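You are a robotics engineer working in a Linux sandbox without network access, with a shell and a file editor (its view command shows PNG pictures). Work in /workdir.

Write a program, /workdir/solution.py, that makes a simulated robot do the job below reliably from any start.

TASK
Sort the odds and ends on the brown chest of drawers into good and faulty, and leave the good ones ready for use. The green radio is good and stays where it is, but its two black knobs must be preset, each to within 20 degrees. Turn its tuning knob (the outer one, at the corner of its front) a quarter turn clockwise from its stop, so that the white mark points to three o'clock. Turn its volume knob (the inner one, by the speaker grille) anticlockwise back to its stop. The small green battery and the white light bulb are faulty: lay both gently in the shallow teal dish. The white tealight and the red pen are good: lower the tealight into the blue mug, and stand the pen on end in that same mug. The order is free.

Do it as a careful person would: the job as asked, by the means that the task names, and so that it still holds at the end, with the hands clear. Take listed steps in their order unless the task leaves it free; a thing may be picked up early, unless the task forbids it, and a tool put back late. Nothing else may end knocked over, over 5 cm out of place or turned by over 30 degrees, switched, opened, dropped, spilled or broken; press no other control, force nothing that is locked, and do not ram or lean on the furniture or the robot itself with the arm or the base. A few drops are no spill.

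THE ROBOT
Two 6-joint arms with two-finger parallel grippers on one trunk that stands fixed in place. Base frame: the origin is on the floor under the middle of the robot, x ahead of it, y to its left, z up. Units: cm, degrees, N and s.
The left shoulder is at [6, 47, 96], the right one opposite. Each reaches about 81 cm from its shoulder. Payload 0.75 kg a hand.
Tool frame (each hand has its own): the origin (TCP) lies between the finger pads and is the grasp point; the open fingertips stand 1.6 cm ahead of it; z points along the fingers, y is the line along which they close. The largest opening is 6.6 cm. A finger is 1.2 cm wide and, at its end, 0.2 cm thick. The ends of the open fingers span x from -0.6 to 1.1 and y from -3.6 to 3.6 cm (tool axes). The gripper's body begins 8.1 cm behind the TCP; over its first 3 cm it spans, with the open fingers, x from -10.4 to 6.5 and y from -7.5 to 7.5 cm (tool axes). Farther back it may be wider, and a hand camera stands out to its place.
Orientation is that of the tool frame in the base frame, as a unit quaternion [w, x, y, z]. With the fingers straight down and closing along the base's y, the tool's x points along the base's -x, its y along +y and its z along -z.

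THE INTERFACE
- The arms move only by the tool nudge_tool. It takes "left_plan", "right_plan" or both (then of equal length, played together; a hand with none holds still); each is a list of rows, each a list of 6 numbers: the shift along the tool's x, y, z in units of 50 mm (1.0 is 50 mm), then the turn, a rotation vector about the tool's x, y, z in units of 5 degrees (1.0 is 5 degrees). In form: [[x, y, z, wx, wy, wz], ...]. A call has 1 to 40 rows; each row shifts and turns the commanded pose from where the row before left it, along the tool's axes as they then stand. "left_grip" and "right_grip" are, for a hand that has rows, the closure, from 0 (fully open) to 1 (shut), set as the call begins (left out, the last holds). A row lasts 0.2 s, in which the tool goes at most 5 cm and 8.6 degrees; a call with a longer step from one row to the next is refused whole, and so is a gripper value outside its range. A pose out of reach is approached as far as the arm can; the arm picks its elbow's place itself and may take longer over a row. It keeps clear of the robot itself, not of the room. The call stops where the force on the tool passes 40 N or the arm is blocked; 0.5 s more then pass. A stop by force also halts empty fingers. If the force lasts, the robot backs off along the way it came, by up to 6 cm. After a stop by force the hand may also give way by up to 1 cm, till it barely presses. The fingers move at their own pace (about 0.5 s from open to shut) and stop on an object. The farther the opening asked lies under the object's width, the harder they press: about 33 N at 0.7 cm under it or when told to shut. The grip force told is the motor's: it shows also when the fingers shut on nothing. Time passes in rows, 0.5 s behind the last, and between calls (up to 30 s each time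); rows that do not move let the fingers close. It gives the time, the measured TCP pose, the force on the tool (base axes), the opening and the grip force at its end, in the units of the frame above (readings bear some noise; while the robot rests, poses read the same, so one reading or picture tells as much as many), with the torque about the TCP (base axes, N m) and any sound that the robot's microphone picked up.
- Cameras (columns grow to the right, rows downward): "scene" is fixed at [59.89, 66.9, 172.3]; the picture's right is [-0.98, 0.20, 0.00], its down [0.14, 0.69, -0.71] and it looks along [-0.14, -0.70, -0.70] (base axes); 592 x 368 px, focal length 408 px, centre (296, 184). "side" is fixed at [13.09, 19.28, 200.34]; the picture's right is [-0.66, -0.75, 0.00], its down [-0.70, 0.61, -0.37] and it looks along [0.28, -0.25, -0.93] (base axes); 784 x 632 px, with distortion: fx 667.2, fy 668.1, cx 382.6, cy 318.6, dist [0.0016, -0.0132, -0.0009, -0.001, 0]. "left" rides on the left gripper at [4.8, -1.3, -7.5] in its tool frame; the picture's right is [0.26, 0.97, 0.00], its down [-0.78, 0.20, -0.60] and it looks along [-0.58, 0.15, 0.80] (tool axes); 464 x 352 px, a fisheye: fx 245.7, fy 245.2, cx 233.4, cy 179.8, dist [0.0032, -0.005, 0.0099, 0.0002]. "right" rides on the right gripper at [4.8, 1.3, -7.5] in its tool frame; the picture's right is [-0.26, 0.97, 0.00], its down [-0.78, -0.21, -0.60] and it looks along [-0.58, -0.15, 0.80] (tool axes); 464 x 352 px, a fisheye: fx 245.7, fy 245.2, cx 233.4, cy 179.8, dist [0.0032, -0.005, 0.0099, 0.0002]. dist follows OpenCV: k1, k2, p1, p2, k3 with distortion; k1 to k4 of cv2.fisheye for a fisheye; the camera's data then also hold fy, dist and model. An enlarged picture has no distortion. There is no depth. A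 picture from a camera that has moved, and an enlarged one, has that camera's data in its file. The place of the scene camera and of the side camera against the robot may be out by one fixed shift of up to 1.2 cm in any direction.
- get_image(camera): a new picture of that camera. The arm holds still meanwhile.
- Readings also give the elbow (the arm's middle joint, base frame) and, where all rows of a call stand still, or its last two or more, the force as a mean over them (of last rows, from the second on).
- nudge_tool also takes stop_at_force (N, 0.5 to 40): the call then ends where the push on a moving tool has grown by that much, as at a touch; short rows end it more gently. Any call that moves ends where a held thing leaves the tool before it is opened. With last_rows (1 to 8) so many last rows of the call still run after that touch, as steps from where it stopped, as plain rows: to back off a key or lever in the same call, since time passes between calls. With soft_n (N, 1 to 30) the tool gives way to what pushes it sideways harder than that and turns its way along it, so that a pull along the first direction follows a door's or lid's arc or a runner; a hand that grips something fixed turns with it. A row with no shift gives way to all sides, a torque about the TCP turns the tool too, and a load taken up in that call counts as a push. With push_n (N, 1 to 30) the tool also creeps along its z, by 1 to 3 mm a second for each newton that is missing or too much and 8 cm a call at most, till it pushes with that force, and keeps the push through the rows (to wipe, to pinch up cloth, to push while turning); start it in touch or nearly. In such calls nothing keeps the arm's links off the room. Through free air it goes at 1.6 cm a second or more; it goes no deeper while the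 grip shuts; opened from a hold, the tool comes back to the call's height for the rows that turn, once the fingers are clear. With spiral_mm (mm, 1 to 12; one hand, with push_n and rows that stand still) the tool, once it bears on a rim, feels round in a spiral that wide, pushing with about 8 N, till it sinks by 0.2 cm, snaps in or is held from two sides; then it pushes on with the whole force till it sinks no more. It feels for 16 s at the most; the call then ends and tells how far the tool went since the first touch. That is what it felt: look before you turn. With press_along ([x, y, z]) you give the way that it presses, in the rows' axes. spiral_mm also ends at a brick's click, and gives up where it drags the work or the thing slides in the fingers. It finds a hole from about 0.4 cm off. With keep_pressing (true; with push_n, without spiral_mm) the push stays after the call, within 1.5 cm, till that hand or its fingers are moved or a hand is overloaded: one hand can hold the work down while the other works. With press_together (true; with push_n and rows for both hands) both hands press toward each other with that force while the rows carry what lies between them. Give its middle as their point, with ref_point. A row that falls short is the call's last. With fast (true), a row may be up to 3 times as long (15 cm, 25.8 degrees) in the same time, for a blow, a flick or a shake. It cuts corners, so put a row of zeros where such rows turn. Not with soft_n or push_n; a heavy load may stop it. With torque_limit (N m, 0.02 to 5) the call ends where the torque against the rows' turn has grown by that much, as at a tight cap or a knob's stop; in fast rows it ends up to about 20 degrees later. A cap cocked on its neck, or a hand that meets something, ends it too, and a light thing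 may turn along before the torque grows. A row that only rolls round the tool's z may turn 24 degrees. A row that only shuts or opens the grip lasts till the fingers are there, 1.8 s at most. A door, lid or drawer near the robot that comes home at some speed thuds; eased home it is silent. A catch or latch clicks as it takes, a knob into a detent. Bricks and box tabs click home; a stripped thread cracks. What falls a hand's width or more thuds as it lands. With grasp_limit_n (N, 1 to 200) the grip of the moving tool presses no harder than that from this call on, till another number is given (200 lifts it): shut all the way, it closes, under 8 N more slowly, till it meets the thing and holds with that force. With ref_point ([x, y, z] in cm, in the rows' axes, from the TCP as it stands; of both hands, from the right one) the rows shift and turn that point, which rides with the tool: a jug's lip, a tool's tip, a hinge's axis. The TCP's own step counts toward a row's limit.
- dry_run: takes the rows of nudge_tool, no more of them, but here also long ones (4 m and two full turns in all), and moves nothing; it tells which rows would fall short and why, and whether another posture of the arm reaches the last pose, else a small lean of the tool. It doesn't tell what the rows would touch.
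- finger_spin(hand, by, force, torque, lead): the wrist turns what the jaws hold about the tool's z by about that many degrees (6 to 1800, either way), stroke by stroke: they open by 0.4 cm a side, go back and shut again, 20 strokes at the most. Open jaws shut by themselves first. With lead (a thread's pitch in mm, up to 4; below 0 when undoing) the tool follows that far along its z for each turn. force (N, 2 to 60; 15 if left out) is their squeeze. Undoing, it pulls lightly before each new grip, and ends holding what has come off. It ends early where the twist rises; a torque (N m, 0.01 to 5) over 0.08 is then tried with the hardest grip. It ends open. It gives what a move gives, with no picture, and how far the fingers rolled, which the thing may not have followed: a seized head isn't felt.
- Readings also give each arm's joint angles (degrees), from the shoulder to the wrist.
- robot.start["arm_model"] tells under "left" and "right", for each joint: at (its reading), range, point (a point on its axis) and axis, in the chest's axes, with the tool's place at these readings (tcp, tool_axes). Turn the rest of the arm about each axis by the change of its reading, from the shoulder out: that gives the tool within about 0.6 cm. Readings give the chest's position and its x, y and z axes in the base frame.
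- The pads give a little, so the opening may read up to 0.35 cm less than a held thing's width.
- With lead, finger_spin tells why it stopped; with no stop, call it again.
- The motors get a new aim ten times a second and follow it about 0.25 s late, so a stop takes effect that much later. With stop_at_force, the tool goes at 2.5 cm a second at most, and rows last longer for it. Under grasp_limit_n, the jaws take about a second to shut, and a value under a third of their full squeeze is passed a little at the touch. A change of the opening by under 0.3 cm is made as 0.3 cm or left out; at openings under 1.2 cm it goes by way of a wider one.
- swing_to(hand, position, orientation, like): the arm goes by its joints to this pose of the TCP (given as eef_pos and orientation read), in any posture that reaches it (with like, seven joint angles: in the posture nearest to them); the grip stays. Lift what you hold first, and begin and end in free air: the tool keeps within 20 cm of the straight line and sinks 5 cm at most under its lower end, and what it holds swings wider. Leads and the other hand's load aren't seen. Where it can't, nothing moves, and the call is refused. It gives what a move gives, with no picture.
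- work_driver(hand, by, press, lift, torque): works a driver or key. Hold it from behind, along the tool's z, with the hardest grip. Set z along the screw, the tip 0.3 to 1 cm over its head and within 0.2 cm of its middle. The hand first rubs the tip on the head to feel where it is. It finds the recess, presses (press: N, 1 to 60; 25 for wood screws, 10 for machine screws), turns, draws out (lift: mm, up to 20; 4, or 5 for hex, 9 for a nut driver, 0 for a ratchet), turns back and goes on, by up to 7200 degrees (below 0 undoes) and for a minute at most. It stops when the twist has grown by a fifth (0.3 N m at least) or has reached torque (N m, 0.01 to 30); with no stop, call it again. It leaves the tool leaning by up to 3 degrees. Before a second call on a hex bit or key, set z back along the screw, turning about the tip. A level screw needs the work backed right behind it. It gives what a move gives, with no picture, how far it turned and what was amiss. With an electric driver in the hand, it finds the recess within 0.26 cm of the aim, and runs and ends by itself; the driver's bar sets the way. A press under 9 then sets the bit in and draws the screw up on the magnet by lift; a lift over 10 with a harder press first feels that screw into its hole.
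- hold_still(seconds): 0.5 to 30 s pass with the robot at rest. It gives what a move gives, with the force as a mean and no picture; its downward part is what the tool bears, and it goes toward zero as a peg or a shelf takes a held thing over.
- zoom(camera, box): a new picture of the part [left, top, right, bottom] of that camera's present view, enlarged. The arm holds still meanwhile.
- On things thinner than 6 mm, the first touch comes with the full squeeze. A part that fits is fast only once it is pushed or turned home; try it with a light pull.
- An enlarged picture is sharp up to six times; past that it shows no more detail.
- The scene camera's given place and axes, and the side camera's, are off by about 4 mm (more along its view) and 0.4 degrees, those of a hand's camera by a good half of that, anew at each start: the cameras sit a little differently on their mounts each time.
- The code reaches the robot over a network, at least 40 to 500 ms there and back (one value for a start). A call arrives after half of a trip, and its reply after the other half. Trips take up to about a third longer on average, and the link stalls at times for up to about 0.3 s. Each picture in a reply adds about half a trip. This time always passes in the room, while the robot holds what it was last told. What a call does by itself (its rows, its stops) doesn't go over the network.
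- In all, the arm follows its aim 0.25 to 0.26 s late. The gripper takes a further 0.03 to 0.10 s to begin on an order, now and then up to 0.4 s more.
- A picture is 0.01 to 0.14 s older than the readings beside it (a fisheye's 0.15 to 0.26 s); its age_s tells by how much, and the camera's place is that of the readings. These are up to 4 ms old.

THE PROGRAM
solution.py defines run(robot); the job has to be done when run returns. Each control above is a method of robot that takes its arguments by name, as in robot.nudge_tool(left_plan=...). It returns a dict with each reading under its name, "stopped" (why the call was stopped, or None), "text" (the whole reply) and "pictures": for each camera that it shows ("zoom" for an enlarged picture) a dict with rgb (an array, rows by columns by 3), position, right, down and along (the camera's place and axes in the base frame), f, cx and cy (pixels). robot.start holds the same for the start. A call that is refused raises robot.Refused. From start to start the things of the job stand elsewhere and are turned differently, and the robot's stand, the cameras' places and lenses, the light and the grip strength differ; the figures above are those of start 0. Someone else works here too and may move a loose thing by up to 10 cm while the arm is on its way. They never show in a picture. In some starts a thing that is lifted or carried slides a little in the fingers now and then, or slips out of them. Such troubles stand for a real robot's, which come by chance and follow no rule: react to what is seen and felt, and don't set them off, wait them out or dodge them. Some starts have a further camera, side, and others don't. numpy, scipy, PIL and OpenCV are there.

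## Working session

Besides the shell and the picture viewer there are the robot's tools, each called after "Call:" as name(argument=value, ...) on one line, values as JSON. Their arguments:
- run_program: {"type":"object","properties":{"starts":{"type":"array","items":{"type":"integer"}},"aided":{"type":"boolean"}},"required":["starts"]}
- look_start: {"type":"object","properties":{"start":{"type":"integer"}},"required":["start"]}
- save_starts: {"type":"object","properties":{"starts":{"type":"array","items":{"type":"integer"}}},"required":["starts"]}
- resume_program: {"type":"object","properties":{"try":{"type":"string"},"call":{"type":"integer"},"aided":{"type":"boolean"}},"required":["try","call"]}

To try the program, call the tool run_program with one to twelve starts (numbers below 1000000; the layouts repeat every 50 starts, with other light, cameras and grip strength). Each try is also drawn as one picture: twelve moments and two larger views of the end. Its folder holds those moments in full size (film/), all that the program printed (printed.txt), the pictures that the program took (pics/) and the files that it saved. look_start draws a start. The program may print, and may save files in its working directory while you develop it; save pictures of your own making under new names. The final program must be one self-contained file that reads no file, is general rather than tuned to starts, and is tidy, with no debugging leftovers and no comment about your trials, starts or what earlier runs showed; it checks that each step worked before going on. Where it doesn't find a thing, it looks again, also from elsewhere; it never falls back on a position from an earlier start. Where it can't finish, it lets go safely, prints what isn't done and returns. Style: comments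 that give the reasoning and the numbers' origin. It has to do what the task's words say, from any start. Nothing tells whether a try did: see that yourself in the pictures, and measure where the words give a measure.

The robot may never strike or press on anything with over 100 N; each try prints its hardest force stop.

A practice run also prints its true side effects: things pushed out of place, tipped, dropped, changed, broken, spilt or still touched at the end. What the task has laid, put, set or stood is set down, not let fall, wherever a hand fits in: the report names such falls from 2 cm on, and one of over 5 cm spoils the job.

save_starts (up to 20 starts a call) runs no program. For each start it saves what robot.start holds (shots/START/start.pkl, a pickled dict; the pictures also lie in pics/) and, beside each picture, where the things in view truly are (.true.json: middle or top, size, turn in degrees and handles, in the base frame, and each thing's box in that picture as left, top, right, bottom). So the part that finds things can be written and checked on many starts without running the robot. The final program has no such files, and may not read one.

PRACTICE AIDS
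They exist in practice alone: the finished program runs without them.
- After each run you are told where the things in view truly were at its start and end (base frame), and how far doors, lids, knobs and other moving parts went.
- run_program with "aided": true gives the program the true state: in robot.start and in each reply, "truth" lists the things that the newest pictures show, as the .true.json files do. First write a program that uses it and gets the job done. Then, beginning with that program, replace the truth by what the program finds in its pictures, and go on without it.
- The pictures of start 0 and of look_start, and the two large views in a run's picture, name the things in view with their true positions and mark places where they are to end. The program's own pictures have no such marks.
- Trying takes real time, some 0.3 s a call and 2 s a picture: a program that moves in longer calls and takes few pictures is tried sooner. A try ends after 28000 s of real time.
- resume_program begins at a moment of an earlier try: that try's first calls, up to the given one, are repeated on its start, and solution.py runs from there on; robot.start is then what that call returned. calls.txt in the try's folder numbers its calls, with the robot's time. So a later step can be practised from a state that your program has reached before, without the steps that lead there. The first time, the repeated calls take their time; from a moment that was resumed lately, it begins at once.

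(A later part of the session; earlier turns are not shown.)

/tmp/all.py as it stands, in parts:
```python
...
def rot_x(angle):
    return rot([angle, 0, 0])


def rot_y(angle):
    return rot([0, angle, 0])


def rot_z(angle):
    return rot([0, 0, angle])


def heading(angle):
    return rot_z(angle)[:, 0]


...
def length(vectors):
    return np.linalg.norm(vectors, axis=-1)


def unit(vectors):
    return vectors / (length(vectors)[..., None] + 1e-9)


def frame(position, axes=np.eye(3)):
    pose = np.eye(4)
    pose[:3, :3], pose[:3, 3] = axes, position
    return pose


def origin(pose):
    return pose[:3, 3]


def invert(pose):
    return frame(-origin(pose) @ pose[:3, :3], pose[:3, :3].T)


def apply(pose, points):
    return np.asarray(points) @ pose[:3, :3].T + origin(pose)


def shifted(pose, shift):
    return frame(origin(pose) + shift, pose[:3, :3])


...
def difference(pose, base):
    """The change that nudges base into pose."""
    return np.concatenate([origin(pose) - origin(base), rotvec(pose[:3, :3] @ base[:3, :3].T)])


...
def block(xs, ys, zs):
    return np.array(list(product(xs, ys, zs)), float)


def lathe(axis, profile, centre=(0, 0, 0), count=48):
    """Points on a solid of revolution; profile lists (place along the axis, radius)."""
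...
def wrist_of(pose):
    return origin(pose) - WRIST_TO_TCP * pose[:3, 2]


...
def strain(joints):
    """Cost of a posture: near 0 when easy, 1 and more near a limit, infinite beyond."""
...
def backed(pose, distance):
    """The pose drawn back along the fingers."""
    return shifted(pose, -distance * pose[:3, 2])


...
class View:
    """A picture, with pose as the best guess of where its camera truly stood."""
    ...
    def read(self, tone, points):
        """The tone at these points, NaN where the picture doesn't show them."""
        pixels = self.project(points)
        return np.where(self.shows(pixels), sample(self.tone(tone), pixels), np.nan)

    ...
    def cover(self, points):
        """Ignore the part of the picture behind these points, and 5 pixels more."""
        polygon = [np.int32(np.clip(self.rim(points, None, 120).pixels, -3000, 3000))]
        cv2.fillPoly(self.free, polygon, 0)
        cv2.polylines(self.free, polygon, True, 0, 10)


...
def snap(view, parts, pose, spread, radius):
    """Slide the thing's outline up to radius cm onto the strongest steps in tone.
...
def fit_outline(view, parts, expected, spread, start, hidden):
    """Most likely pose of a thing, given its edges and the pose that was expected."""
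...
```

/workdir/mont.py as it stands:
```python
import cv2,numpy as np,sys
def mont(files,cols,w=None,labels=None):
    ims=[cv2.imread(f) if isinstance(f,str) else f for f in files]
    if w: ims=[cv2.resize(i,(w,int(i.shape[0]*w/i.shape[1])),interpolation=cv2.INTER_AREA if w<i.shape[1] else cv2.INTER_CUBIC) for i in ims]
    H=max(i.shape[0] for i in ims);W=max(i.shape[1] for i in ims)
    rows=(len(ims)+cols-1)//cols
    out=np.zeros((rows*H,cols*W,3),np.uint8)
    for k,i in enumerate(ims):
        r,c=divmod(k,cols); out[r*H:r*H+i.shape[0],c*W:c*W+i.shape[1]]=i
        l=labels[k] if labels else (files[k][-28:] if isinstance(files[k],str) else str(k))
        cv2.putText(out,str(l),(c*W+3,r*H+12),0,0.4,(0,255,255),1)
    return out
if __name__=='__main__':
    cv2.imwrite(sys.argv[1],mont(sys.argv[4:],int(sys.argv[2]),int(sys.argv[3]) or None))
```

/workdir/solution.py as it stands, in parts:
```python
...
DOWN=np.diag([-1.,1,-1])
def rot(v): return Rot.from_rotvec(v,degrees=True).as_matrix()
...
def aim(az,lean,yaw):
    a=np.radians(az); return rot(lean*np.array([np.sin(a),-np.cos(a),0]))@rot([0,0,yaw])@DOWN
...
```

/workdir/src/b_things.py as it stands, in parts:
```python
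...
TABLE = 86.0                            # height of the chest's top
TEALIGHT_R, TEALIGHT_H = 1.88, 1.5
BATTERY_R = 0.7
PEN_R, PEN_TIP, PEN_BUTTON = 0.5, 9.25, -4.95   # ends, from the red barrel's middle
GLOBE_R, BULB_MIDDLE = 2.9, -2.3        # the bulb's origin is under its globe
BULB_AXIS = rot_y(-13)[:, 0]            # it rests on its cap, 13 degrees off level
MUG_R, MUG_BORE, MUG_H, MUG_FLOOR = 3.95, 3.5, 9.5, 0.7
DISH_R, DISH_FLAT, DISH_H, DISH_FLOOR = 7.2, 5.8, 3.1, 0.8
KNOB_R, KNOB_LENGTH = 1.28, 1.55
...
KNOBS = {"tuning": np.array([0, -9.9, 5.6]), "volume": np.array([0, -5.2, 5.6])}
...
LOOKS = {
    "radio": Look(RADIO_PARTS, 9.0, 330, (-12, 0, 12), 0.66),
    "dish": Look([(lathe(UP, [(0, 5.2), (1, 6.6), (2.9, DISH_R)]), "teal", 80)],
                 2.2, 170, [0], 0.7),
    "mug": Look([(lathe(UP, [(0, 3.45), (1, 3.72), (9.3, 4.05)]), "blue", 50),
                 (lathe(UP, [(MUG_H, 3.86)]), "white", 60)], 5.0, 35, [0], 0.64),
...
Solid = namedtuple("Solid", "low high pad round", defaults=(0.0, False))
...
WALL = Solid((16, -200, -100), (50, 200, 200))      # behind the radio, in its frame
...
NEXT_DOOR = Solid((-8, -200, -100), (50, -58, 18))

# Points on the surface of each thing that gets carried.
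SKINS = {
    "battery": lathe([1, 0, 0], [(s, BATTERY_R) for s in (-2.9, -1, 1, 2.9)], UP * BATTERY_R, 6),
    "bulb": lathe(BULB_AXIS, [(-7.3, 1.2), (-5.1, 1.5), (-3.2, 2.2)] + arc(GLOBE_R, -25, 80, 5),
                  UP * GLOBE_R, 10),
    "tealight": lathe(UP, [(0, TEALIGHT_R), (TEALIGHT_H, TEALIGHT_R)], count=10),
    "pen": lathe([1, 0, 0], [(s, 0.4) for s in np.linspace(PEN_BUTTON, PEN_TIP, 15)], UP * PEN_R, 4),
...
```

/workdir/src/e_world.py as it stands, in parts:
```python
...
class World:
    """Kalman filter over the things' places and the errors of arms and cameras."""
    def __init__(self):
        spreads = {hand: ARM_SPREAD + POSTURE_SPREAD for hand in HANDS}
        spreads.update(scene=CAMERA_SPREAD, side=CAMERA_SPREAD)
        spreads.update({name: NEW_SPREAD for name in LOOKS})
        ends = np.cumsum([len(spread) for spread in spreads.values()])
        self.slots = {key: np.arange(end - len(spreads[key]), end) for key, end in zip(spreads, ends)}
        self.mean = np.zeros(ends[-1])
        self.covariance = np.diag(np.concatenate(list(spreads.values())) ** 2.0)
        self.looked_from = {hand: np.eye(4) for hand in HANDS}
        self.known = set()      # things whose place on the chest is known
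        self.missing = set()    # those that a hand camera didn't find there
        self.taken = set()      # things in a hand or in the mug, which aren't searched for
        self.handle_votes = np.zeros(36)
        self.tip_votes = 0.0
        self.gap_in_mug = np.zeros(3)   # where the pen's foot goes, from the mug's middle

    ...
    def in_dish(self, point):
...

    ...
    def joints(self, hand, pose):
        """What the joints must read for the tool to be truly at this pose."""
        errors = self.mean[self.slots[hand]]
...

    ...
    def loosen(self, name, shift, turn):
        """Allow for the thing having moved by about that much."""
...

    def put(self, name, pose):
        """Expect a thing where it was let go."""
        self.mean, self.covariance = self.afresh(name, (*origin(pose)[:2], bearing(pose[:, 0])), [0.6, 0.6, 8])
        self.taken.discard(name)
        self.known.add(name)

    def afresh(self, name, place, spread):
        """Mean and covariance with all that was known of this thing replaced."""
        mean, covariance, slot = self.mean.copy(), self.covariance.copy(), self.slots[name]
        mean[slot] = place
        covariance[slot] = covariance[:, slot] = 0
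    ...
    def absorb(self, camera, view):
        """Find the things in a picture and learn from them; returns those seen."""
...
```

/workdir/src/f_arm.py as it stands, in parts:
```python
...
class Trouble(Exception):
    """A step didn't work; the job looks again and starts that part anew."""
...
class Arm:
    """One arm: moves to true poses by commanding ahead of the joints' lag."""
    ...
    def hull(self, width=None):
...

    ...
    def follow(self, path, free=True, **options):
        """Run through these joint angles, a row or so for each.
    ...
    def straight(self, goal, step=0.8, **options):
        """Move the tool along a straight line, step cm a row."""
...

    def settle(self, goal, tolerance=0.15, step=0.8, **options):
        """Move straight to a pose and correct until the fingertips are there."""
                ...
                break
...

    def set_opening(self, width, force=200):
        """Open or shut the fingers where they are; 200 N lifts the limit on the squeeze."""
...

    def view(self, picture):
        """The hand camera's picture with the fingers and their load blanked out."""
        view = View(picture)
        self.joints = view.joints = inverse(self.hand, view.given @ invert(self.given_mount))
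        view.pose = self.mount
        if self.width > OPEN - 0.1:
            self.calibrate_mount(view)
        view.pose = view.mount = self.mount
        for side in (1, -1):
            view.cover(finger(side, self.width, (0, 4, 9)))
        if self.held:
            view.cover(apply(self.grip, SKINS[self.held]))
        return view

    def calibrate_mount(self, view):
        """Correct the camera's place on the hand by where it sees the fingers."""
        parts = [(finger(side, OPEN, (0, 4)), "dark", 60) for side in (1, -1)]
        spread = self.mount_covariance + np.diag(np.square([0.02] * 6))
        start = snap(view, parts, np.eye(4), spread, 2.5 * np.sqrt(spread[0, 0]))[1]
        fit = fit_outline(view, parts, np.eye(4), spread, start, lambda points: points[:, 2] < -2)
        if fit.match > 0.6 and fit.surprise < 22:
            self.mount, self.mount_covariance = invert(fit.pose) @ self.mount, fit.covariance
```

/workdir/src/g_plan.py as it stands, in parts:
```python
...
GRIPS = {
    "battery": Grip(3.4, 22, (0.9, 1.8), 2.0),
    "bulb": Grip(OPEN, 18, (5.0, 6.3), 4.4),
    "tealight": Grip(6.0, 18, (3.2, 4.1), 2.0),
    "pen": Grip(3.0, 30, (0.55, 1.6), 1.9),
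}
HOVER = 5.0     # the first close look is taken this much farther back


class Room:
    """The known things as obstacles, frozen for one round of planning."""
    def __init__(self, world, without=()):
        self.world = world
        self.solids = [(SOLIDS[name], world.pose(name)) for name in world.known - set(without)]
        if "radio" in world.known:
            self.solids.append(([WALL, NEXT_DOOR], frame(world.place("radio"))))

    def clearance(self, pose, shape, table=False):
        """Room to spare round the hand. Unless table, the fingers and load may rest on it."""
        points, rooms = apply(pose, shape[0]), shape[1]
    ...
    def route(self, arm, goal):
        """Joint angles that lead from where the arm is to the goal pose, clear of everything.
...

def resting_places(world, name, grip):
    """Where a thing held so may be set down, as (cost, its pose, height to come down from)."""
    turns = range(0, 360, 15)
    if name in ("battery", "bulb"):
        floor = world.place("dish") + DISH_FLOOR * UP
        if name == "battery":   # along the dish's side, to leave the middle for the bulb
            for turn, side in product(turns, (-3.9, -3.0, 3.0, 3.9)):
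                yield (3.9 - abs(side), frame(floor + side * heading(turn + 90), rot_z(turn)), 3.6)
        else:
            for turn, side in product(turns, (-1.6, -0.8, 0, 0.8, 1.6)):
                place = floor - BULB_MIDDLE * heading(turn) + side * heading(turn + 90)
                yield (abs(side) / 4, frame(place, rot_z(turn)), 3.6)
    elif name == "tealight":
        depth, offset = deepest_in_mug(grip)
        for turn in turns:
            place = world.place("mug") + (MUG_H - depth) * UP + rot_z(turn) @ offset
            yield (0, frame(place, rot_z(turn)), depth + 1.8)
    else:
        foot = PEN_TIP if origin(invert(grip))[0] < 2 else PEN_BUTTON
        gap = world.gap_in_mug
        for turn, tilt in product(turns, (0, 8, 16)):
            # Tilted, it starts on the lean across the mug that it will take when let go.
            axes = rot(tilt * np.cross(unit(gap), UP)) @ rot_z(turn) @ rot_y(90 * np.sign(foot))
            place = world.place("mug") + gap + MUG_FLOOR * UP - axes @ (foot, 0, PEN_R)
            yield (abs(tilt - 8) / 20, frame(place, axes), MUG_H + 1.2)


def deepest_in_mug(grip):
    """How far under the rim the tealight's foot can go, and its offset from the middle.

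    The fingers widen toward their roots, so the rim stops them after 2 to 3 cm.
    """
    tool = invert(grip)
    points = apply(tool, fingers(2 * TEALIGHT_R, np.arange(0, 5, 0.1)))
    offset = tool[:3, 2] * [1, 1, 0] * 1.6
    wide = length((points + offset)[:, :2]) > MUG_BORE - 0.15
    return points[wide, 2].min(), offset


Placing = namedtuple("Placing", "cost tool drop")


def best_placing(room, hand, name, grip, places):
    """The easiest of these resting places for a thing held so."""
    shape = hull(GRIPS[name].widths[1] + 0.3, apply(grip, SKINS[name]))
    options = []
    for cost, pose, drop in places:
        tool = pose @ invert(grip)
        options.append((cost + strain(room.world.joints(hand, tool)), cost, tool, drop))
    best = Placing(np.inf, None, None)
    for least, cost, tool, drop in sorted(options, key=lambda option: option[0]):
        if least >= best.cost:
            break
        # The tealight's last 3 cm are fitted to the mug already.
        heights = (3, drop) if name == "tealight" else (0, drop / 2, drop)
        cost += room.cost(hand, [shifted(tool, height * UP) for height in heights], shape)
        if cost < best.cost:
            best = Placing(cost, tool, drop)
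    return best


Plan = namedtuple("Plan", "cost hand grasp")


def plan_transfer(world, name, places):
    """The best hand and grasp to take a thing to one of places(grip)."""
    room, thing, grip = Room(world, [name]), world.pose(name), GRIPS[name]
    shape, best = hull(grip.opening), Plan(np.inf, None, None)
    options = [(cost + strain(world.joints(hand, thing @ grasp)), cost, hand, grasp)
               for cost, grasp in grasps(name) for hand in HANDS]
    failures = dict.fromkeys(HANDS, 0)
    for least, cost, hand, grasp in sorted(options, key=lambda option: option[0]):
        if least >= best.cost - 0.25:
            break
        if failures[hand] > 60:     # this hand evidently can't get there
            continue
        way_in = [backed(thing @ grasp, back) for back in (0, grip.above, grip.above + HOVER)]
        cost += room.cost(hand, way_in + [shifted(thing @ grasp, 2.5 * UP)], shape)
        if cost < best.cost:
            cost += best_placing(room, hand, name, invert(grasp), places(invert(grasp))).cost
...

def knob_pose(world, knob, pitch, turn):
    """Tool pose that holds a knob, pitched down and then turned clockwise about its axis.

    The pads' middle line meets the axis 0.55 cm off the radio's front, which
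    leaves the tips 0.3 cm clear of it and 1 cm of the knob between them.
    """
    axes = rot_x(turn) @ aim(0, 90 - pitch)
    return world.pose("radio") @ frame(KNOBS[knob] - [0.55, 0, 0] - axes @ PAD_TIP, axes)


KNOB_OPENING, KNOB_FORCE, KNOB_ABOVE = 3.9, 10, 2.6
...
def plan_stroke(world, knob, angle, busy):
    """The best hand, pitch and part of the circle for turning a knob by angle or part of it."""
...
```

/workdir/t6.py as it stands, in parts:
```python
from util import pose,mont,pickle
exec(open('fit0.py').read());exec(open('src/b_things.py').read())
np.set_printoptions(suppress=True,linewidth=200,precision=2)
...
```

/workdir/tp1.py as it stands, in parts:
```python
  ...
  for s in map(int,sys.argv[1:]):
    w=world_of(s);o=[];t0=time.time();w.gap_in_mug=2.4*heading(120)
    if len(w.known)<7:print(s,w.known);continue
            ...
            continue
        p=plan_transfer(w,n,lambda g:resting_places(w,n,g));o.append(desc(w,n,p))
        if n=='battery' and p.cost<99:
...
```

```bash
cd /workdir && ls runs/006_start4/pics; cat runs/006_start4/debug.txt | tail -30 | cut -c1-220; python3 - <<'E'
import cv2,glob
from mont import mont
fs=sorted(glob.glob('runs/006_start4/pics/*left.png'))
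cv2.imwrite('v/a.png',mont([cv2.imread(f) for f in fs][-6:],3,520))
E
```

```text
024_left.json
024_left.png
025_scene.json
025_scene.png
027_left.json
027_left.png
031_left.json
031_left.png
036_left.json
036_left.png
040_left.json
040_left.png
041_left.json
041_left.png
042_scene.json
042_scene.png
044_left.json
044_left.png
046_left.json
046_left.png
049_side.json
049_side.png
12 step at [59.4  21.05 96.83] err [-0.04 -0.13 -0.41] [0.2 0.6 0. ] F [5.6, -3.0, 7.1] w 3.67 19.6 t 27.1
13 step at [59.36 21.04 96.26] err [-0.08 -0.14 -0.48] [0.2 0.7 0. ] F [6.6, -2.7, 7.0] w 3.67 19.5 t 27.9
15 step at [59.35 21.07 95.62] err [-0.09 -0.11 -0.62] [0.3 0.7 0.1] F [7.5, -3.7, 6.2] w 3.67 18.8 t 29.0
16 step at [59.43 21.08 95.3 ] err [-0.01 -0.1  -0.44] [0.1 0.6 0.2] F [6.7, -3.4, 7.3] w 3.67 19.1 t 29.9
17 step at [59.61 21.15 95.06] err [ 0.17 -0.03 -0.18] [-0.   0.1  0.3] F [15.6, -6.9, 12.5] w 3.67 18.8 t 30.8
21 open at [59.68 21.16 95.26] err [ 0.24 -0.02  0.02] [-0.  -0.1  0.1] F [-5.2, 2.2, -1.1] w 4.12 0.1 t 32.9
time_s: 32.9
left_eef_pos: [59.68, 21.16, 95.26]
left_orientation: [0.153, 0.221, 0.962, -0.035]
left_ft_force: [-5.2, 2.2, -1.1]
left_mean force: [-5.68, 2.98, -0.92]
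left_moment: [-0.01, -0.08, 0.04]
left_width: 4.12
left_grasp_force: 0.1
left_joint angles: [25.7, 38.7, 0.0, 54.1, 0.1, 69.2, -0.3]
left_elbow: [27.09, 36.9, 115.71]
right_eef_pos: [28.04, -47.13, 113.79]
right_orientation: [-0.002, 0.001, 1.0, 0.007]
right_ft_force: [3.0, -0.6, 0.0]
right_mean force: [2.92, 0.06, 0.47]
right_moment: [-0.05, -0.05, -0.02]
right_width: 6.61
right_grasp_force: 0.2
right_joint angles: [-1.0, -24.1, 0.0, 98.7, 0.8, 105.6, -0.8]
right_elbow: [-0.78, -46.9, 125.8]
left joints allow a turn about the tool's z of: [170.0, -170.0]
chest position: [-0.01, -0.01, 95.99]
chest axes: [[1.0, 0.0, 0.0], [0.0, 1.0, 0.0], [0.0, 0.0, 1.0]]
23 up at [ 57.76  22.1  101.87] err [ 0.32 -0.08 -3.37] [1.4 2.9 0.1] F [-1.7, 0.1, -8.8] w 4.26 0.0 t 34.5
25 away at [ 40.86  34.69 110.97] err [ 0.86 -0.31 -1.03] [0.4 1.3 0. ] F [13.4, -4.7, 6.1] w 4.26 0.0 t 37.0
```

View /workdir/v/a.png

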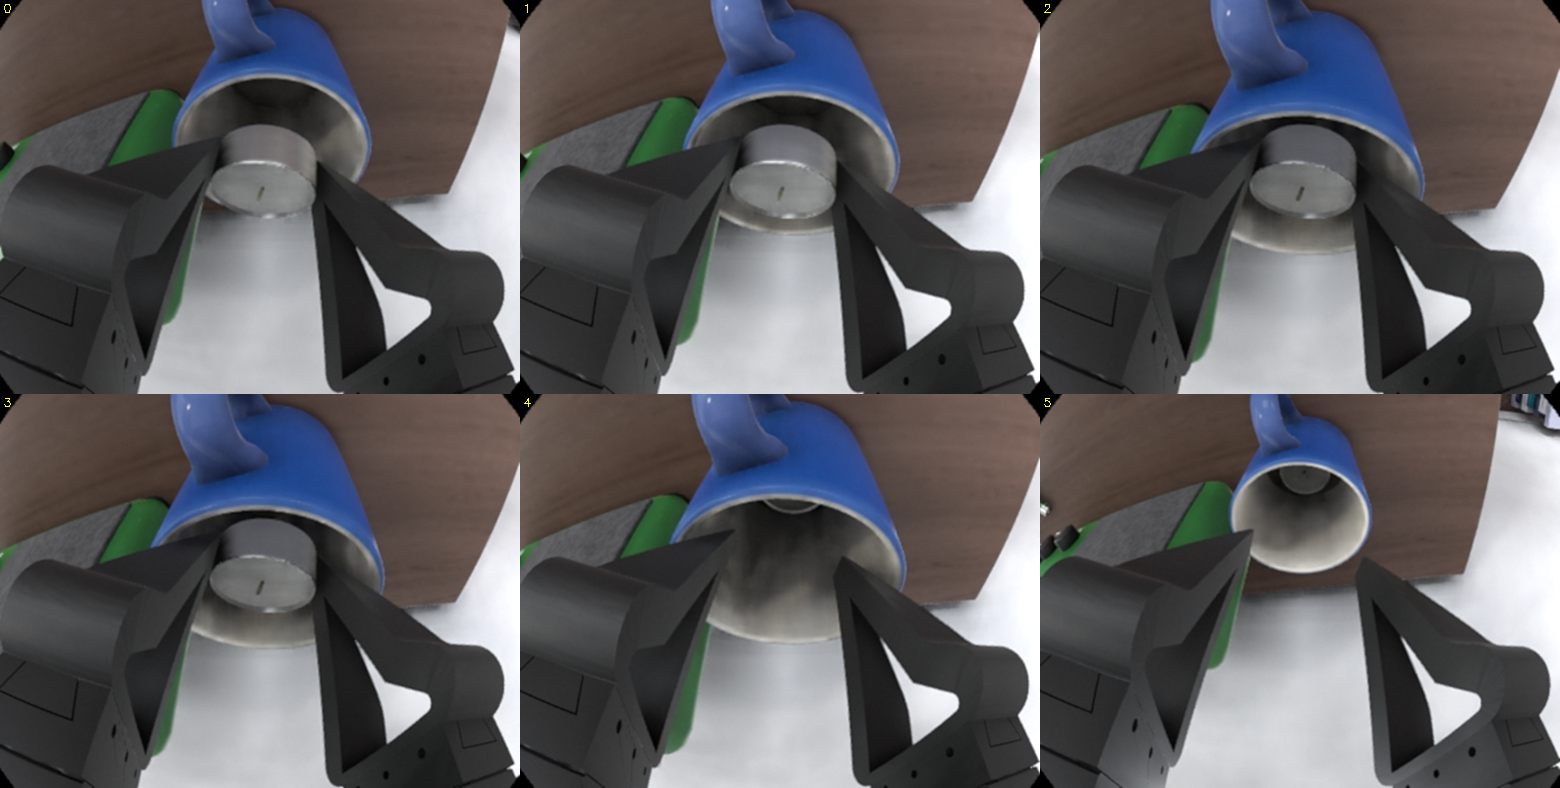

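```bash
cd /workdir && df -h . | tail -1 && python3 - <<'E'
import re
p='src/g_plan.py';s=open(p).read()
a=s.index('def resting_places');b=s.index('def deepest_in_mug')
s=s[:a]+'''def gripped(name, tool):
    """Pose in tool axes that a thing takes as the pads centre it and turn it square."""
    grip = invert(tool)
    point, axis = apply(grip, AXES[name][0]), grip[:3, :3] @ AXES[name][1]
    if name != "bulb":      # a ball stays as it lies
        point = point + axis * ((PAD_TIP - point) @ axis)
        turn = rot(np.degrees(np.cross(axis, unit(axis * [1, 0, 1]))))
        grip = frame(point, turn) @ frame(-point) @ grip
    return shifted(grip, point * [0, -1, 0])


def resting_places(world, name, grip):
    """Where a thing held so may be set down, as (cost, its pose, height to come down from)."""
    turns = range(0, 360, 15)
    floor = world.place("dish") + DISH_FLOOR * UP
    if name == "battery":   # along the dish's side, to leave the middle for the bulb
        for turn, side in product(turns, (-3.9, -3.0, 3.0, 3.9)):
            yield (3.9 - abs(side), frame(floor + side * heading(turn + 90), rot_z(turn)), 3.6)
    elif name == "bulb":
        for turn, side in product(turns, (-2.6, -1.6, -0.8, 0, 0.8, 1.6, 2.6)):
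            place = floor - BULB_MIDDLE * heading(turn) + side * heading(turn + 90)
            yield ((side / 2) ** 2, frame(place, rot_z(turn)), 3.6)
    elif name == "tealight":
        depth, offset = deepest_in_mug(grip)
        for turn in turns:
            place = world.place("mug") + (MUG_H - depth) * UP + rot_z(turn) @ offset
            yield (0, frame(place, rot_z(turn)), depth + 1.5)
    else:
        foot = PEN_TIP if origin(invert(grip))[0] < 2 else PEN_BUTTON
        for (cost, gap), turn, tilt in product(gaps_in_mug(world), turns, (4, 12)):
            # Tilted, it starts on the lean across the mug that it will take when let go.
            axes = rot(tilt * np.cross(unit(gap), UP)) @ rot_z(turn) @ rot_y(90 * np.sign(foot))
            place = world.place("mug") + gap + MUG_FLOOR * UP - axes @ (foot, 0, PEN_R)
            yield (cost + (12 - tilt) / 30, frame(place, axes), MUG_H + 1.0)


def gaps_in_mug(world):
    """Places for the pen's foot, midway between tealight and wall, as (cost, offset)."""
    for turn in range(0, 360, 45):
        edge = TEALIGHT_R + world.tealight_in_mug @ heading(turn)
        if MUG_FLAT - edge > 1.0:
            yield max(2.2 - (MUG_FLAT - edge), 0), heading(turn) * (edge + MUG_FLAT) / 2


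def places_between(world, hand):
    """Free places before the radio where one hand can leave a thing for the other."""
    toward_other = -np.sign(SHOULDERS[hand][1])
    for back, side, turn in product((13, 17, 21), (-10, -5, 0, 4, 8), range(0, 360, 30)):
        place = np.array([world.place("radio")[0] - back, side * toward_other, TABLE])
        yield ((8 - side) / 4, frame(place, rot_z(turn)), 2.5)


'''+s[b:]
a=s.index('Placing = namedtuple');b=s.index('def knob_pose')
s=s[:a]+'''Placing = namedtuple("Placing", "cost tool drop")


def best_placing(room, hand, name, grip, places, near=None, limit=np.inf):
    """The easiest of these resting places for a thing held so, if it costs under limit.

    Given the pose near, those that take little movement from it are preferred.
    """
    shape = hull(GRIPS[name].widths[1] + 0.3, apply(grip, SKINS[name]))
    options = []
    for cost, pose, drop in places:
        tool = pose @ invert(grip)
        if near is not None:
            cost += length(difference(tool, near) * [0.5, 0.5, 0, 0.08, 0.08, 0.08])
        if length(wrist_of(tool) - SHOULDERS[hand]) < UPPER_ARM + FOREARM:
            options.append((cost + strain(room.world.joints(hand, tool)), cost, tool, drop))
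    best = Placing(np.inf, None, None)
    for least, cost, tool, drop in sorted(options, key=lambda option: option[0]):
        if least >= min(best.cost - 0.1, limit):
            break
        # The tealight's last 3 cm are fitted to the mug already.
        heights = (3, drop) if name == "tealight" else (0, drop / 2, drop)
        cost += room.cost(hand, [shifted(tool, height * UP) for height in heights], shape)
        if cost < min(best.cost, limit):
            best = Placing(cost, tool, drop)
    return best


Plan = namedtuple("Plan", "cost hand grasp")


def plan_transfer(world, name, places):
    """The best hand and grasp to take a thing to one of places(hand, grip)."""
    room, thing, above = Room(world, [name]), world.pose(name), GRIPS[name].above
    shape, best = hull(GRIPS[name].opening), Plan(np.inf, None, None)
    options = [(cost + strain(world.joints(hand, thing @ grasp)), cost, hand, grasp)
               for cost, grasp in grasps(name) for hand in HANDS]
    for least, cost, hand, grasp in sorted(options, key=lambda option: option[0]):
        if least >= best.cost - 0.4:
            break
        way_in = [backed(thing @ grasp, back) for back in (0, above, above + HOVER)]
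        cost += room.cost(hand, way_in + [shifted(thing @ grasp, LIFT * UP)], shape)
        if cost < best.cost - 0.2:
            grip = gripped(name, grasp)
            cost += best_placing(room, hand, name, grip, places(hand, grip), limit=best.cost - cost).cost
            if cost < best.cost:
                best = Plan(cost, hand, grasp)
    return best


def plan_view(world, arms, target, wanted, distance, tolerance):
    """The best of these arms and its pose to see the target from about the wanted direction.

    The line of sight passes just over the fingertips, where the view is free.
    """
    room, options = Room(world), []
    for turn, lean, spin in product(range(-90, 91, 15), range(0, 73, 9), range(-150, 151, 30)):
        axes = aim(turn, lean) @ rot_z(spin)
        sight = axes @ unit(np.array([-0.33, 0, 1]))
        cost = (np.degrees(length(sight - unit(np.array(wanted, float)))) / tolerance) ** 2
        for arm in arms if cost < 9 else ():
            pose = frame(target - distance * sight - axes @ origin(arm.mount), axes)
            options.append((cost + strain(world.joints(arm.hand, pose)), arm, pose))
    for cost, arm, pose in sorted(options, key=lambda option: option[0]):
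        if cost < np.inf and room.clearance(pose, arm.hull(OPEN), table=True) > 2:
            return arm, pose
    raise Trouble("no place to look from")


'''+s[b:]
s=s.replace("HOVER = 5.0     # the first close look is taken this much farther back","HOVER = 5.0     # the first close look is taken this much farther back\nLIFT = 2.5      # a thing is raised straight up by this much before it is carried off")
s=s.replace('''        if "radio" in world.known:
            self.solids.append(([WALL, NEXT_DOOR], frame(world.place("radio"))))
''','''        if "radio" in world.known:
            self.solids.append(([WALL, NEXT_DOOR], frame(world.place("radio"))))
        if "pen" in world.in_mug:
            self.solids.append(([PEN_IN_MUG], world.pose("mug")))
''')
open(p,'w').write(s)

p='src/b_things.py';s=open(p).read()
s=s.replace("MUG_R, MUG_BORE, MUG_H, MUG_FLOOR = 3.95, 3.5, 9.5, 0.7","MUG_R, MUG_BORE, MUG_FLAT, MUG_H, MUG_FLOOR = 3.95, 3.5, 3.2, 9.5, 0.7")
s=s.replace('''

# Points on the surface''','''PEN_IN_MUG = Solid((0, 0, MUG_H), (6, 0, 14.5), round=True)     # whichever way it leans

# A point on the axis of each thing that gets carried, and that axis.
AXES = {"battery": (UP * BATTERY_R, heading(0)), "bulb": (UP * GLOBE_R, BULB_AXIS),
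        "tealight": (UP, UP), "pen": (UP * PEN_R, heading(0))}
# Points on the surface''').replace("Points on the surface of each thing that gets carried.","Points on its surface.")
open(p,'w').write(s)

p='src/e_world.py';s=open(p).read()
s=s.replace('''        self.taken = set()      # things in a hand or in the mug, which aren't searched for
''','''        self.taken = set()      # things in a hand or in the mug, which aren't searched for
        self.in_mug = set()     # those seen there
''')
s=s.replace("        self.gap_in_mug = np.zeros(3)   # where the pen's foot goes, from the mug's middle","        self.tealight_in_mug = np.zeros(3)      # its offset from the mug's middle")
s=s.replace('''        self.taken.discard(name)
        self.known.add(name)
''','''        self.taken.discard(name)
        self.known.add(name)

    def take(self, name):
        self.known.discard(name)
        self.taken.add(name)
''')
open(p,'w').write(s)

p='src/f_arm.py';s=open(p).read()
s=s.replace('''        if self.held:
            view.cover(apply(self.grip, SKINS[self.held]))
        return view
''','''        if self.held:
            self.measure_grip(view)
            view.cover(apply(self.grip, SKINS[self.held]))
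        return view

    def measure_grip(self, view):
        """Follow the held thing by sight: it may slide along the pads and pivot between them."""
        parts, lever = LOOKS[self.held].parts, np.eye(6)
        lever[:3, 3:] = np.radians(np.cross(np.eye(3), origin(self.grip) - PAD_TIP)).T
        spread = lever @ np.diag(np.square([0.5, 0.1, 0.5, 2, 10, 2])) @ lever.T
        start = snap(view, parts, self.grip, spread, 0.8)[1]
        fit = fit_outline(view, parts, self.grip, spread, start, lambda points: points[:, 2] < -4)
        if fit.shown > 0.25 and fit.match > 0.7 and fit.surprise < 22:
            self.grip = fit.pose

    def outline(self):
        """Points round the hand, the forearm and the upper arm, as three convex clouds."""
        elbow = rot_z(self.joints[0]) @ rot_y(self.joints[1] + CRANK) @ UP * UPPER_ARM + SHOULDERS[self.hand]
        ball, pose = lathe(UP, arc(5, -90, 90, 5), count=8), self.pose
        links = [np.concatenate([ball + elbow, ball + end]) for end in (wrist_of(pose), SHOULDERS[self.hand])]
        return [apply(pose, hull(self.width)[0])] + links
''')
open(p,'w').write(s)
E
cat > src/h_job.py <<'E'
# ---------------------------------------------------------------------- the job

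GOALS = {"battery": "dish", "bulb": "dish", "tealight": "mug", "pen": "mug"}
# Where the white marks are to point, clockwise from 12 o'clock, where the stops are.
PRESETS = {"tuning": 90.0, "volume": 0.0}
ATTEMPTS = 6


class Job:
    """The steps of the job. One arm works at a time; the other waits before its shoulder."""

    def __init__(self, robot):
        self.robot, self.world = robot, World()
        self.arms = {hand: Arm(robot, self.world, hand) for hand in HANDS}
        self.fixed = [camera for camera in ("scene", "side") if camera in robot.start["pictures"]]
        self.busy = None    # the arm that is out over the chest

    # -- getting about

    def park(self, arm):
        rest = frame(SHOULDERS[arm.hand] + [22, 0, 18], DOWN)
        arm.follow(Room(self.world).route(arm, rest), grip=OPEN, grasp_limit_n=200)
        self.busy = None

    def go(self, arm, goal, without=(), **options):
        """Bring an arm to a pose by a clear way."""
        if self.busy not in (None, arm):
            self.park(self.busy)
        self.busy = arm
        if length(difference(goal, arm.pose) * [1, 1, 1, 0.15, 0.15, 0.15]) < 2:
            arm.straight(goal, **options)
        else:
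            arm.follow(Room(self.world, without).route(arm, goal), **options)

    # -- looking

    def look(self, camera, picture=None):
        """Learn from a new picture; returns its view, with the things found in it as seen."""
        picture = picture or self.robot.get_image(camera=camera)["pictures"][camera]
        if camera in HANDS:
            view = self.arms[camera].view(picture)
        else:
            view = View(picture)
            for arm in self.arms.values():
                for cloud in arm.outline():
                    view.cover(cloud)
        view.seen = self.world.absorb(camera, view)
        return view

    def look_at(self, target, wanted=(0.4, 0, -1), distance=26, tolerance=25, hands=HANDS):
        """Take a hand camera to where it shows the target, and look."""
        arms = [self.arms[hand] for hand in hands]
        arm, pose = plan_view(self.world, arms, target, wanted, distance, tolerance)
        self.go(arm, pose, grip=OPEN, grasp_limit_n=200)
        return self.look(arm.hand)

    def survey(self):
        """Look over the chest with every camera, which also calibrates the arms."""
        for camera in self.fixed:
            self.look(camera, self.robot.start["pictures"][camera])
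        for arm in self.arms.values():
            self.park(arm)
        for camera in self.fixed:
            self.look(camera)
        for hand, side in (("left", 1), ("right", -1)):
            for y in (28, 14, 2):
                self.look_at(np.array([46, side * y, TABLE]), (0.45, -0.25 * side, -1), 36, hands=[hand])

    def locate(self, name):
        """Search for a thing until it has been seen, unless its place is known."""
        def found():
            return name in self.world.known - self.world.missing

        if not found() and self.busy:
            self.park(self.busy)
        for camera in self.fixed:
            if not found():
                self.look(camera)
        targets = block((40, 56), (-36, -18, 0, 18, 34), [TABLE])
        if name in self.world.known:    # first round where it was
            last = self.world.place(name)
            targets = [last] + sorted(targets, key=lambda target: length(target - last))
        for target in targets:
            if not found():
                self.look_at(target, distance=34)
        if not found():
            raise Trouble(f"the {name} wasn't found")

    # -- things

    def transfer(self, name):
        """Bring a thing to its goal and see that it is there."""
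        world = self.world
        for _ in range(3):      # more than once only if it goes by way of the other hand
            if not (self.busy and self.busy.held):
                for needed in ("radio", GOALS[name]):
                    self.locate(needed)
                if self.has_arrived(name):
                    return
                self.pick(name)
            self.set_down(self.busy)
        if not self.has_arrived(name):
            raise Trouble(f"the {name} isn't in the {GOALS[name]}")

    def has_arrived(self, name):
        world = self.world
        if name in world.taken:     # it was let go over the mug
            if self.seen_in_mug(name):
                world.in_mug.add(name)
                return True
            world.put(name, world.pose("mug"))
            world.missing.add(name)
        self.locate(name)
        return GOALS[name] == "dish" and world.in_dish(world.place(name))

    def seen_in_mug(self, name):
        self.look_at(self.world.place("mug") + UP, -UP, 24, 7)
        return True

    def pick(self, name):
        """Take a thing with the hand and grasp that suit its goal, and raise it."""
        world, grip = self.world, GRIPS[name]
        plan = plan_transfer(world, name, lambda hand, held: resting_places(world, name, held))
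        if plan.hand is None:
            plan = plan_transfer(world, name, lambda hand, held: places_between(world, hand))
        if plan.hand is None:
            raise Trouble(f"no hand can take the {name}")
        arm, planned = self.arms[plan.hand], world.pose(name)

        def grasp(back):
            pose = world.pose(name)
            if name == "tealight":      # it looks the same all round
                pose[:3, :3] = planned[:3, :3]
            return backed(pose @ plan.grasp, back)

        def check():
            if name not in self.look(arm.hand).seen:
                world.missing.add(name)
                raise Trouble(f"the {name} isn't where it was")
            if length(difference(grasp(0), planned @ plan.grasp) * [1, 1, 0, 0, 0, 0.12]) > 2:
                raise Trouble(f"the {name} has been moved")

        self.go(arm, grasp(grip.above + HOVER), grip=grip.opening, grasp_limit_n=200)
        check()
        arm.settle(grasp(grip.above), 0.3)
        check()
        arm.settle(grasp(0.6), step=0.5)
        # Thin things are taken with the fingertips on the chest: aiming 0.3 cm
        # too low makes sure of that and presses with 2 to 3 N.
        press = 0.3 if name in ("battery", "pen") else 0.0
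        arm.straight(shifted(grasp(0), -press * UP), 0.3, free=False)
        arm.set_opening(0, grip.force)
        if not grip.widths[0] <= arm.width <= grip.widths[1]:
            world.loosen(name, 1.0, 10)
            raise Trouble(f"the fingers missed the {name}")
        tool = shifted(arm.pose, UP * max(grasp(0)[2, 3] - arm.pose[2, 3], 0) * (press > 0))
        arm.held, arm.grip = name, gripped(name, invert(world.pose(name)) @ tool)
        world.take(name)
        arm.straight(shifted(arm.pose, LIFT * UP), 0.5, free=False)
        self.look(arm.hand)

    def set_down(self, arm):
        """Lower the held thing into its goal, or else where the other hand can take it."""
        world, name = self.world, arm.held
        goal = GOALS[name]

        def choose(near):
            places = resting_places(world, name, arm.grip) if goal else places_between(world, arm.hand)
            return best_placing(Room(world), arm.hand, name, arm.grip, places, near)

        placing = choose(None)
        for _ in range(5):      # until a look from right above changes nothing
            if placing.tool is None and goal:
                goal = None
                placing = choose(None)
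            if placing.tool is None:
                raise Trouble(f"there is no place for the {name}")
            self.go(arm, shifted(placing.tool, placing.drop * UP))
            if not any(goal in self.look(camera).seen or not goal for camera in [arm.hand] + self.fixed):
                raise Trouble(f"the {goal} isn't where it was")
            placing = choose(arm.pose)
            if placing.tool is not None and length(
                    difference(placing.tool, arm.pose) * [1, 1, 0, 0.15, 0.15, 0.15]) < 1.5:
                break
        else:
            raise Trouble(f"the {name} couldn't be brought over its place")
        self.lower(arm, placing, choose)
        self.release(arm, placing, goal)

    def lower(self, arm, placing, choose):
        """Come down in stages, looking again once the goal is close."""
        arm.settle(shifted(placing.tool, placing.drop * UP), 0.25)
        if arm.held in ("pen", "tealight"):
            arm.settle(shifted(placing.tool, 2.4 * UP), 0.25, 0.6)
            self.look(arm.hand)
            again = choose(arm.pose)
            if again.tool is not None and length(difference(again.tool, placing.tool)[:3]) < 1.5:
                placing = again
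        arm.settle(shifted(placing.tool, 0.8 * UP), 0.2, 0.4)
        arm.straight(placing.tool, 0.25, free=False)

    def release(self, arm, placing, goal):
        """Open just enough to let go, and draw the fingers out without touching anything."""
        name, width, pose = arm.held, arm.width, arm.pose
        arm.held = None
        arm.set_opening(min(width + {"tealight": 0.6, "pen": 1.8}.get(name, 0.9), OPEN))
        if name == "tealight" and goal:     # it has left the fingers, which may now close
            arm.straight(shifted(pose, placing.drop * UP), 0.4, free=False, grip=2.0)
        elif name == "pen" and goal:
            arm.straight(backed(pose, 7), 0.5, free=False)
            self.world.in_mug.add(name)
        else:
            arm.straight(shifted(backed(pose, 2.0), 3.5 * UP), 0.5, free=False)
        if goal != "mug":
            self.world.put(name, pose @ arm.grip)
            self.world.loosen(name, 1.0, 10)
            if name not in self.look(arm.hand).seen:
                self.world.missing.add(name)

    # -- knobs

    def preset(self, knob):
        """Turn a knob stroke by stroke until its mark is seen to point right."""
        self.locate("radio")
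        world = self.world
        view = self.look_at(apply(world.pose("radio"), KNOBS[knob]), (1, 0, -0.35), 18, 14)
        for _ in range(6):
            # The range is 270 degrees, so the mark is never in the last quarter.
            error = PRESETS[knob] - ((read_mark(view, world, knob) + 45) % 360 - 45)
            if abs(error) < 6:
                return
            view = self.stroke(knob, float(np.clip(error, -50, 50)))
        raise Trouble(f"the {knob} knob doesn't follow")

    def stroke(self, knob, angle):
        """Grip a knob, roll the hand about its axis and let go; returns a view of it."""
        world = self.world
        plan = plan_stroke(world, knob, angle, self.busy and self.busy.hand)
        if plan.hand is None:
            raise Trouble(f"no hand can get at the {knob} knob")
        arm = self.arms[plan.hand]

        def hold(turn, back=0.0):
            return backed(knob_pose(world, knob, plan.pitch, turn), back)

        self.go(arm, hold(plan.first, KNOB_ABOVE + 3), grip=KNOB_OPENING, grasp_limit_n=200)
        for back in (KNOB_ABOVE, 0.0):
            if "radio" not in self.look(arm.hand).seen:
                raise Trouble("the radio isn't where it was")
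            arm.settle(hold(plan.first, back), step=0.5)
        arm.set_opening(0, KNOB_FORCE)
        if abs(arm.width - 2 * KNOB_R) > 0.5:
            raise Trouble(f"the fingers missed the {knob} knob")
        turns = np.linspace(plan.first, plan.last, 3 + int(abs(plan.last - plan.first) / 2.5))
        arm.follow([world.joints(arm.hand, hold(turn)) for turn in turns[1:]], free=False)
        arm.set_opening(KNOB_OPENING)
        arm.straight(hold(plan.last, KNOB_ABOVE + 3), 0.6, free=False)
        return self.look(arm.hand)

    # -- when something goes wrong

    def attempt(self, step, *arguments):
        """Try a step until it works; returns whether it did."""
        for count in range(ATTEMPTS):
            try:
                if count:
                    self.recover()
                step(*arguments)
                return True
            except (Trouble, self.robot.Refused) as trouble:
                print(f"Trouble: {trouble}.")
        return False

    def recover(self):
        """Get the working hand clear, and note where a thing that it lost may lie."""
        arm, world = self.busy, self.world
        if arm is None:
            return
        if arm.held and arm.width < GRIPS[arm.held].widths[0]:
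            world.put(arm.held, arm.pose @ arm.grip)
            world.loosen(arm.held, 2.0, 30)
            world.missing.add(arm.held)
            arm.held = None
        if not arm.held:
            arm.set_opening(min(arm.width + 1.2, OPEN))
        if Room(world).clearance(arm.pose, arm.hull(), table=True) < 2:
            arm.straight(shifted(arm.pose, 3 * UP) if arm.held else backed(arm.pose, 3), free=False)


def run(robot):
    job = Job(robot)
    job.attempt(job.survey)
    steps = [(job.transfer, "battery"), (job.transfer, "bulb"), (job.preset, "tuning"),
             (job.preset, "volume"), (job.transfer, "tealight"), (job.transfer, "pen")]
    undone = [name for step, name in steps if not job.attempt(step, name)]
    if job.busy:
        job.attempt(job.park, job.busy)
    print("Not done: " + ", ".join(undone) if undone else "All done.")
E
cat >> src/e_world.py <<'E'


def read_mark(view, world, knob):
    """Where a knob's white mark points, in degrees clockwise from 12 o'clock."""
    pose = world.pose("radio") @ frame(KNOBS[knob])
    parts = [(lathe([-1, 0, 0], [(0, KNOB_R), (1.45, KNOB_R)]), "black", 48)]
    spread = np.diag(np.square([0.1, 0.3, 0.3, 0.5, 0.5, 0.5]))
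    fit = fit_outline(view, parts, pose, spread, pose, lambda points: points[:, 2] < TABLE)
    angles = np.arange(0, 360, 3)
    spokes = np.array([rot_x(angle) @ UP for angle in angles])[:, None] * np.linspace(0.55, 1.05, 6)[:, None]
    white = np.nan_to_num(view.read("white", apply(fit.pose, spokes - [KNOB_LENGTH, 0, 0]))).mean(1)
    peak = np.maximum(white - (white.max() + np.median(white)) / 2, 0)
    if fit.match < 0.5 or white.max() < np.median(white) + 12 or np.count_nonzero(peak) > 15:
        raise Trouble(f"the {knob} knob's mark can't be made out")
    return np.degrees(np.angle(peak @ np.exp(1j * np.radians(angles))))
E
cat > zdev.py <<'E'


# ======== development wrapper ========
import pickle as _pickle, sys as _sys, time as _time, traceback as _tb
_LOG = []
def _strip(r):
    r = dict(r)
    r["pictures"] = {c: {k: v for k, v in p.items() if k != "rgb"} for c, p in r.get("pictures", {}).items()}
    return r
class _Proxy:
    def __init__(s, robot):
        s._r = robot; s.start = robot.start; s.Refused = robot.Refused
        _LOG.append(("start", {}, _strip(robot.start)))
    def __getattr__(s, name):
        def call(**k):
            try:
                r = getattr(s._r, name)(**k)
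            except s.Refused as e:
                _LOG.append((name, k, str(e))); raise
            _LOG.append((name, k, _strip(r)))
            return r
        return call
_run = run
def _trace(cls, names):
    for n in names:
        def mk(f, n=n):
            def g(self, *a, **k):
                print("#%d %s %s" % (len(_LOG), n, [getattr(x, "hand", x) for x in a if not isinstance(x, (np.ndarray, tuple)) and not callable(x)]), flush=True)
                return f(self, *a, **k)
            return g
        setattr(cls, n, mk(getattr(cls, n)))
_trace(Job, ["transfer", "pick", "set_down", "release", "preset", "stroke", "recover", "seen_in_mug"])
def run(robot):
    out = _sys.stdout; _sys.stdout = open("debug.txt", "w"); t = _time.process_time()
    try:
        _run(_Proxy(robot))
    except Exception:
        _tb.print_exc(file=_sys.stdout)
    finally:
        _pickle.dump(_LOG, open("log.pkl", "wb")); _sys.stdout.close(); _sys.stdout = out
    print("".join(l for l in open("debug.txt") if not l.startswith("#"))[-700:], len(_LOG), "calls, cpu %.0f" % (_time.process_time() - t))
E
cat > mk.sh <<'E'
#!/bin/bash
cd /workdir; cat src/*.py > solution.py; [ "$1" = final ] || cat zdev.py >> solution.py; python3 -m py_compile solution.py && wc -l solution.py
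E
chmod +x mk.sh; ./mk.sh
sed -i 's/lambda g:resting_places/lambda h,g:resting_places/; s/;w.gap_in_mug=2.4\*heading(120)//' tp1.py; python3 tp1.py 0 2 13 18
```

```text
/dev/vda        252G  1.7G   80G   3% /
1592 solution.py
0 4s batt r 1.1 lean 10 roll 0 q[63  0 66 -1] | bulb r 0.7 lean 12 roll 0 q[126  -6  44  25] | teal l 0.8 lean 20 roll 0 q[ 71 -18  60  59] | tun (1.3, 'r', 32, -35, 10) | vol (1.3, 'r', 32, 15, -30) | pen l 2.2 lean 27 roll 0 q[112 -19  29  34]
2 5s batt r 1.1 lean 10 roll 0 q[55 -8 73 48] | bulb r 1.2 lean 17 roll 12 q[117  -5  40  59] | teal l 0.9 lean 20 roll 0 q[102 -17  44  48] | tun (1.6, 'r', 32, -15, 30) | vol (1.9, 'l', 26, 15, -30) | pen l 2.3 lean 27 roll 0 q[123  25  27 -44]
13 4s batt r 0.9 lean 0 roll 0 q[105   0  59 -32] | bulb r 0.8 lean 17 roll 12 q[138   7  36  26] | teal l 0.0 lean 0 roll 0 q[ 67   0  75 -58] | tun (1.3, 'r', 32, -35, 10) | vol (1.3, 'r', 32, 15, -30) | pen r 2.2 lean 34 roll 0 q[83 -4 30  7]
18 7s batt r 1.0 lean 0 roll 0 q[ 83   0  67 -16] | bulb r 0.9 lean 12 roll 0 q[122  11  47 -51] | teal l 3.3 lean 30 roll 0 q[ 96  28  37 -53] | tun (1.3, 'r', 32, -35, 10) | vol (1.3, 'r', 32, 15, -30) | pen l 1.6 lean 34 roll 0 q[ 68 -32  50  63]
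```

Call:
run_program(starts=[4], aided=true)

```text
start 4: the program ran to its end; ended at 432 s after 212 calls; force stops 0; side effects: none; picture: runs/007_start4/film.png
truly, at the start (base frame, cm): radio tuning knob middle [58.1, -7.9, 91.6], turned to 0.0 degrees (shut 0.0, open 270.0); radio volume knob middle [58.1, -3.2, 91.6], turned to 90.0 degrees (shut 0.0, open 270.0); aa battery middle [53.7, -12.2, 86.7], turned -144.0 degrees; teal dish middle [60.0, -28.6, 87.6], turned 104.0 degrees; light bulb middle [39.9, -32.5, 88.9], turned 163.0 degrees; tealight middle [39.6, -10.1, 86.8], turned -148.0 degrees; mug middle [58.0, 20.9, 90.7], turned -176.0 degrees; pen middle [44.9, 16.9, 86.5], turned 41.0 degrees; coaster middle [41.0, 31.0, 86.3], turned 0.0 degrees; radio middle [63.2, 2.0, 95.6], turned -90.0 degrees
truly, at the end (base frame, cm): radio tuning knob middle [58.3, -7.7, 91.6], turned to 90.2 degrees (shut 0.0, open 270.0); radio volume knob middle [58.3, -3.0, 91.6], turned to 0.0 degrees (shut 0.0, open 270.0); aa battery middle [59.9, -31.8, 87.3], turned 165.0 degrees; teal dish middle [60.0, -28.6, 87.6], turned 104.0 degrees; light bulb middle [60.7, -28.1, 89.5], turned 134.0 degrees; tealight middle [59.9, 20.3, 87.5], turned -144.0 degrees; mug middle [58.0, 20.9, 90.7], turned -176.0 degrees; pen middle [60.4, 20.5, 92.5], turned 136.0 degrees; mug top [59.8, 21.0, 86.7], turned -176.0 degrees; coaster middle [41.0, 31.0, 86.3], turned 0.0 degrees; teaspoon middle [45.0, -58.0, 80.7], turned 10.0 degrees
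truly, parts that move: radio tuning knob turns from 0 (shut) to 270 (open) degrees: 0 at the start, 0 to 90.5 on the way, 90.2 at the end; radio volume knob turns from 0 (shut) to 270 (open) degrees: 90 at the start, -0 to 91.2 on the way, 0 at the end; top chest drawer slides from 0 (shut) to 333 (open) mm: 0 at the start, 0 to 0 on the way, 0 at the end; second chest drawer slides from 0 (shut) to 333 (open) mm: 0 at the start, 0 to 0 on the way, 0 at the end; dial turns from 0 (shut) to 355 (open) degrees: 0 at the start, 0 to 0 on the way, 0 at the end
Trouble: no place to look from.
Trouble: no place to look from.
Trouble: no place to look from.
Trouble: no place to look from.
Trouble: no place to look from.
Trouble: no place to look from.
Not done: pen
 213 calls, cpu 32
```

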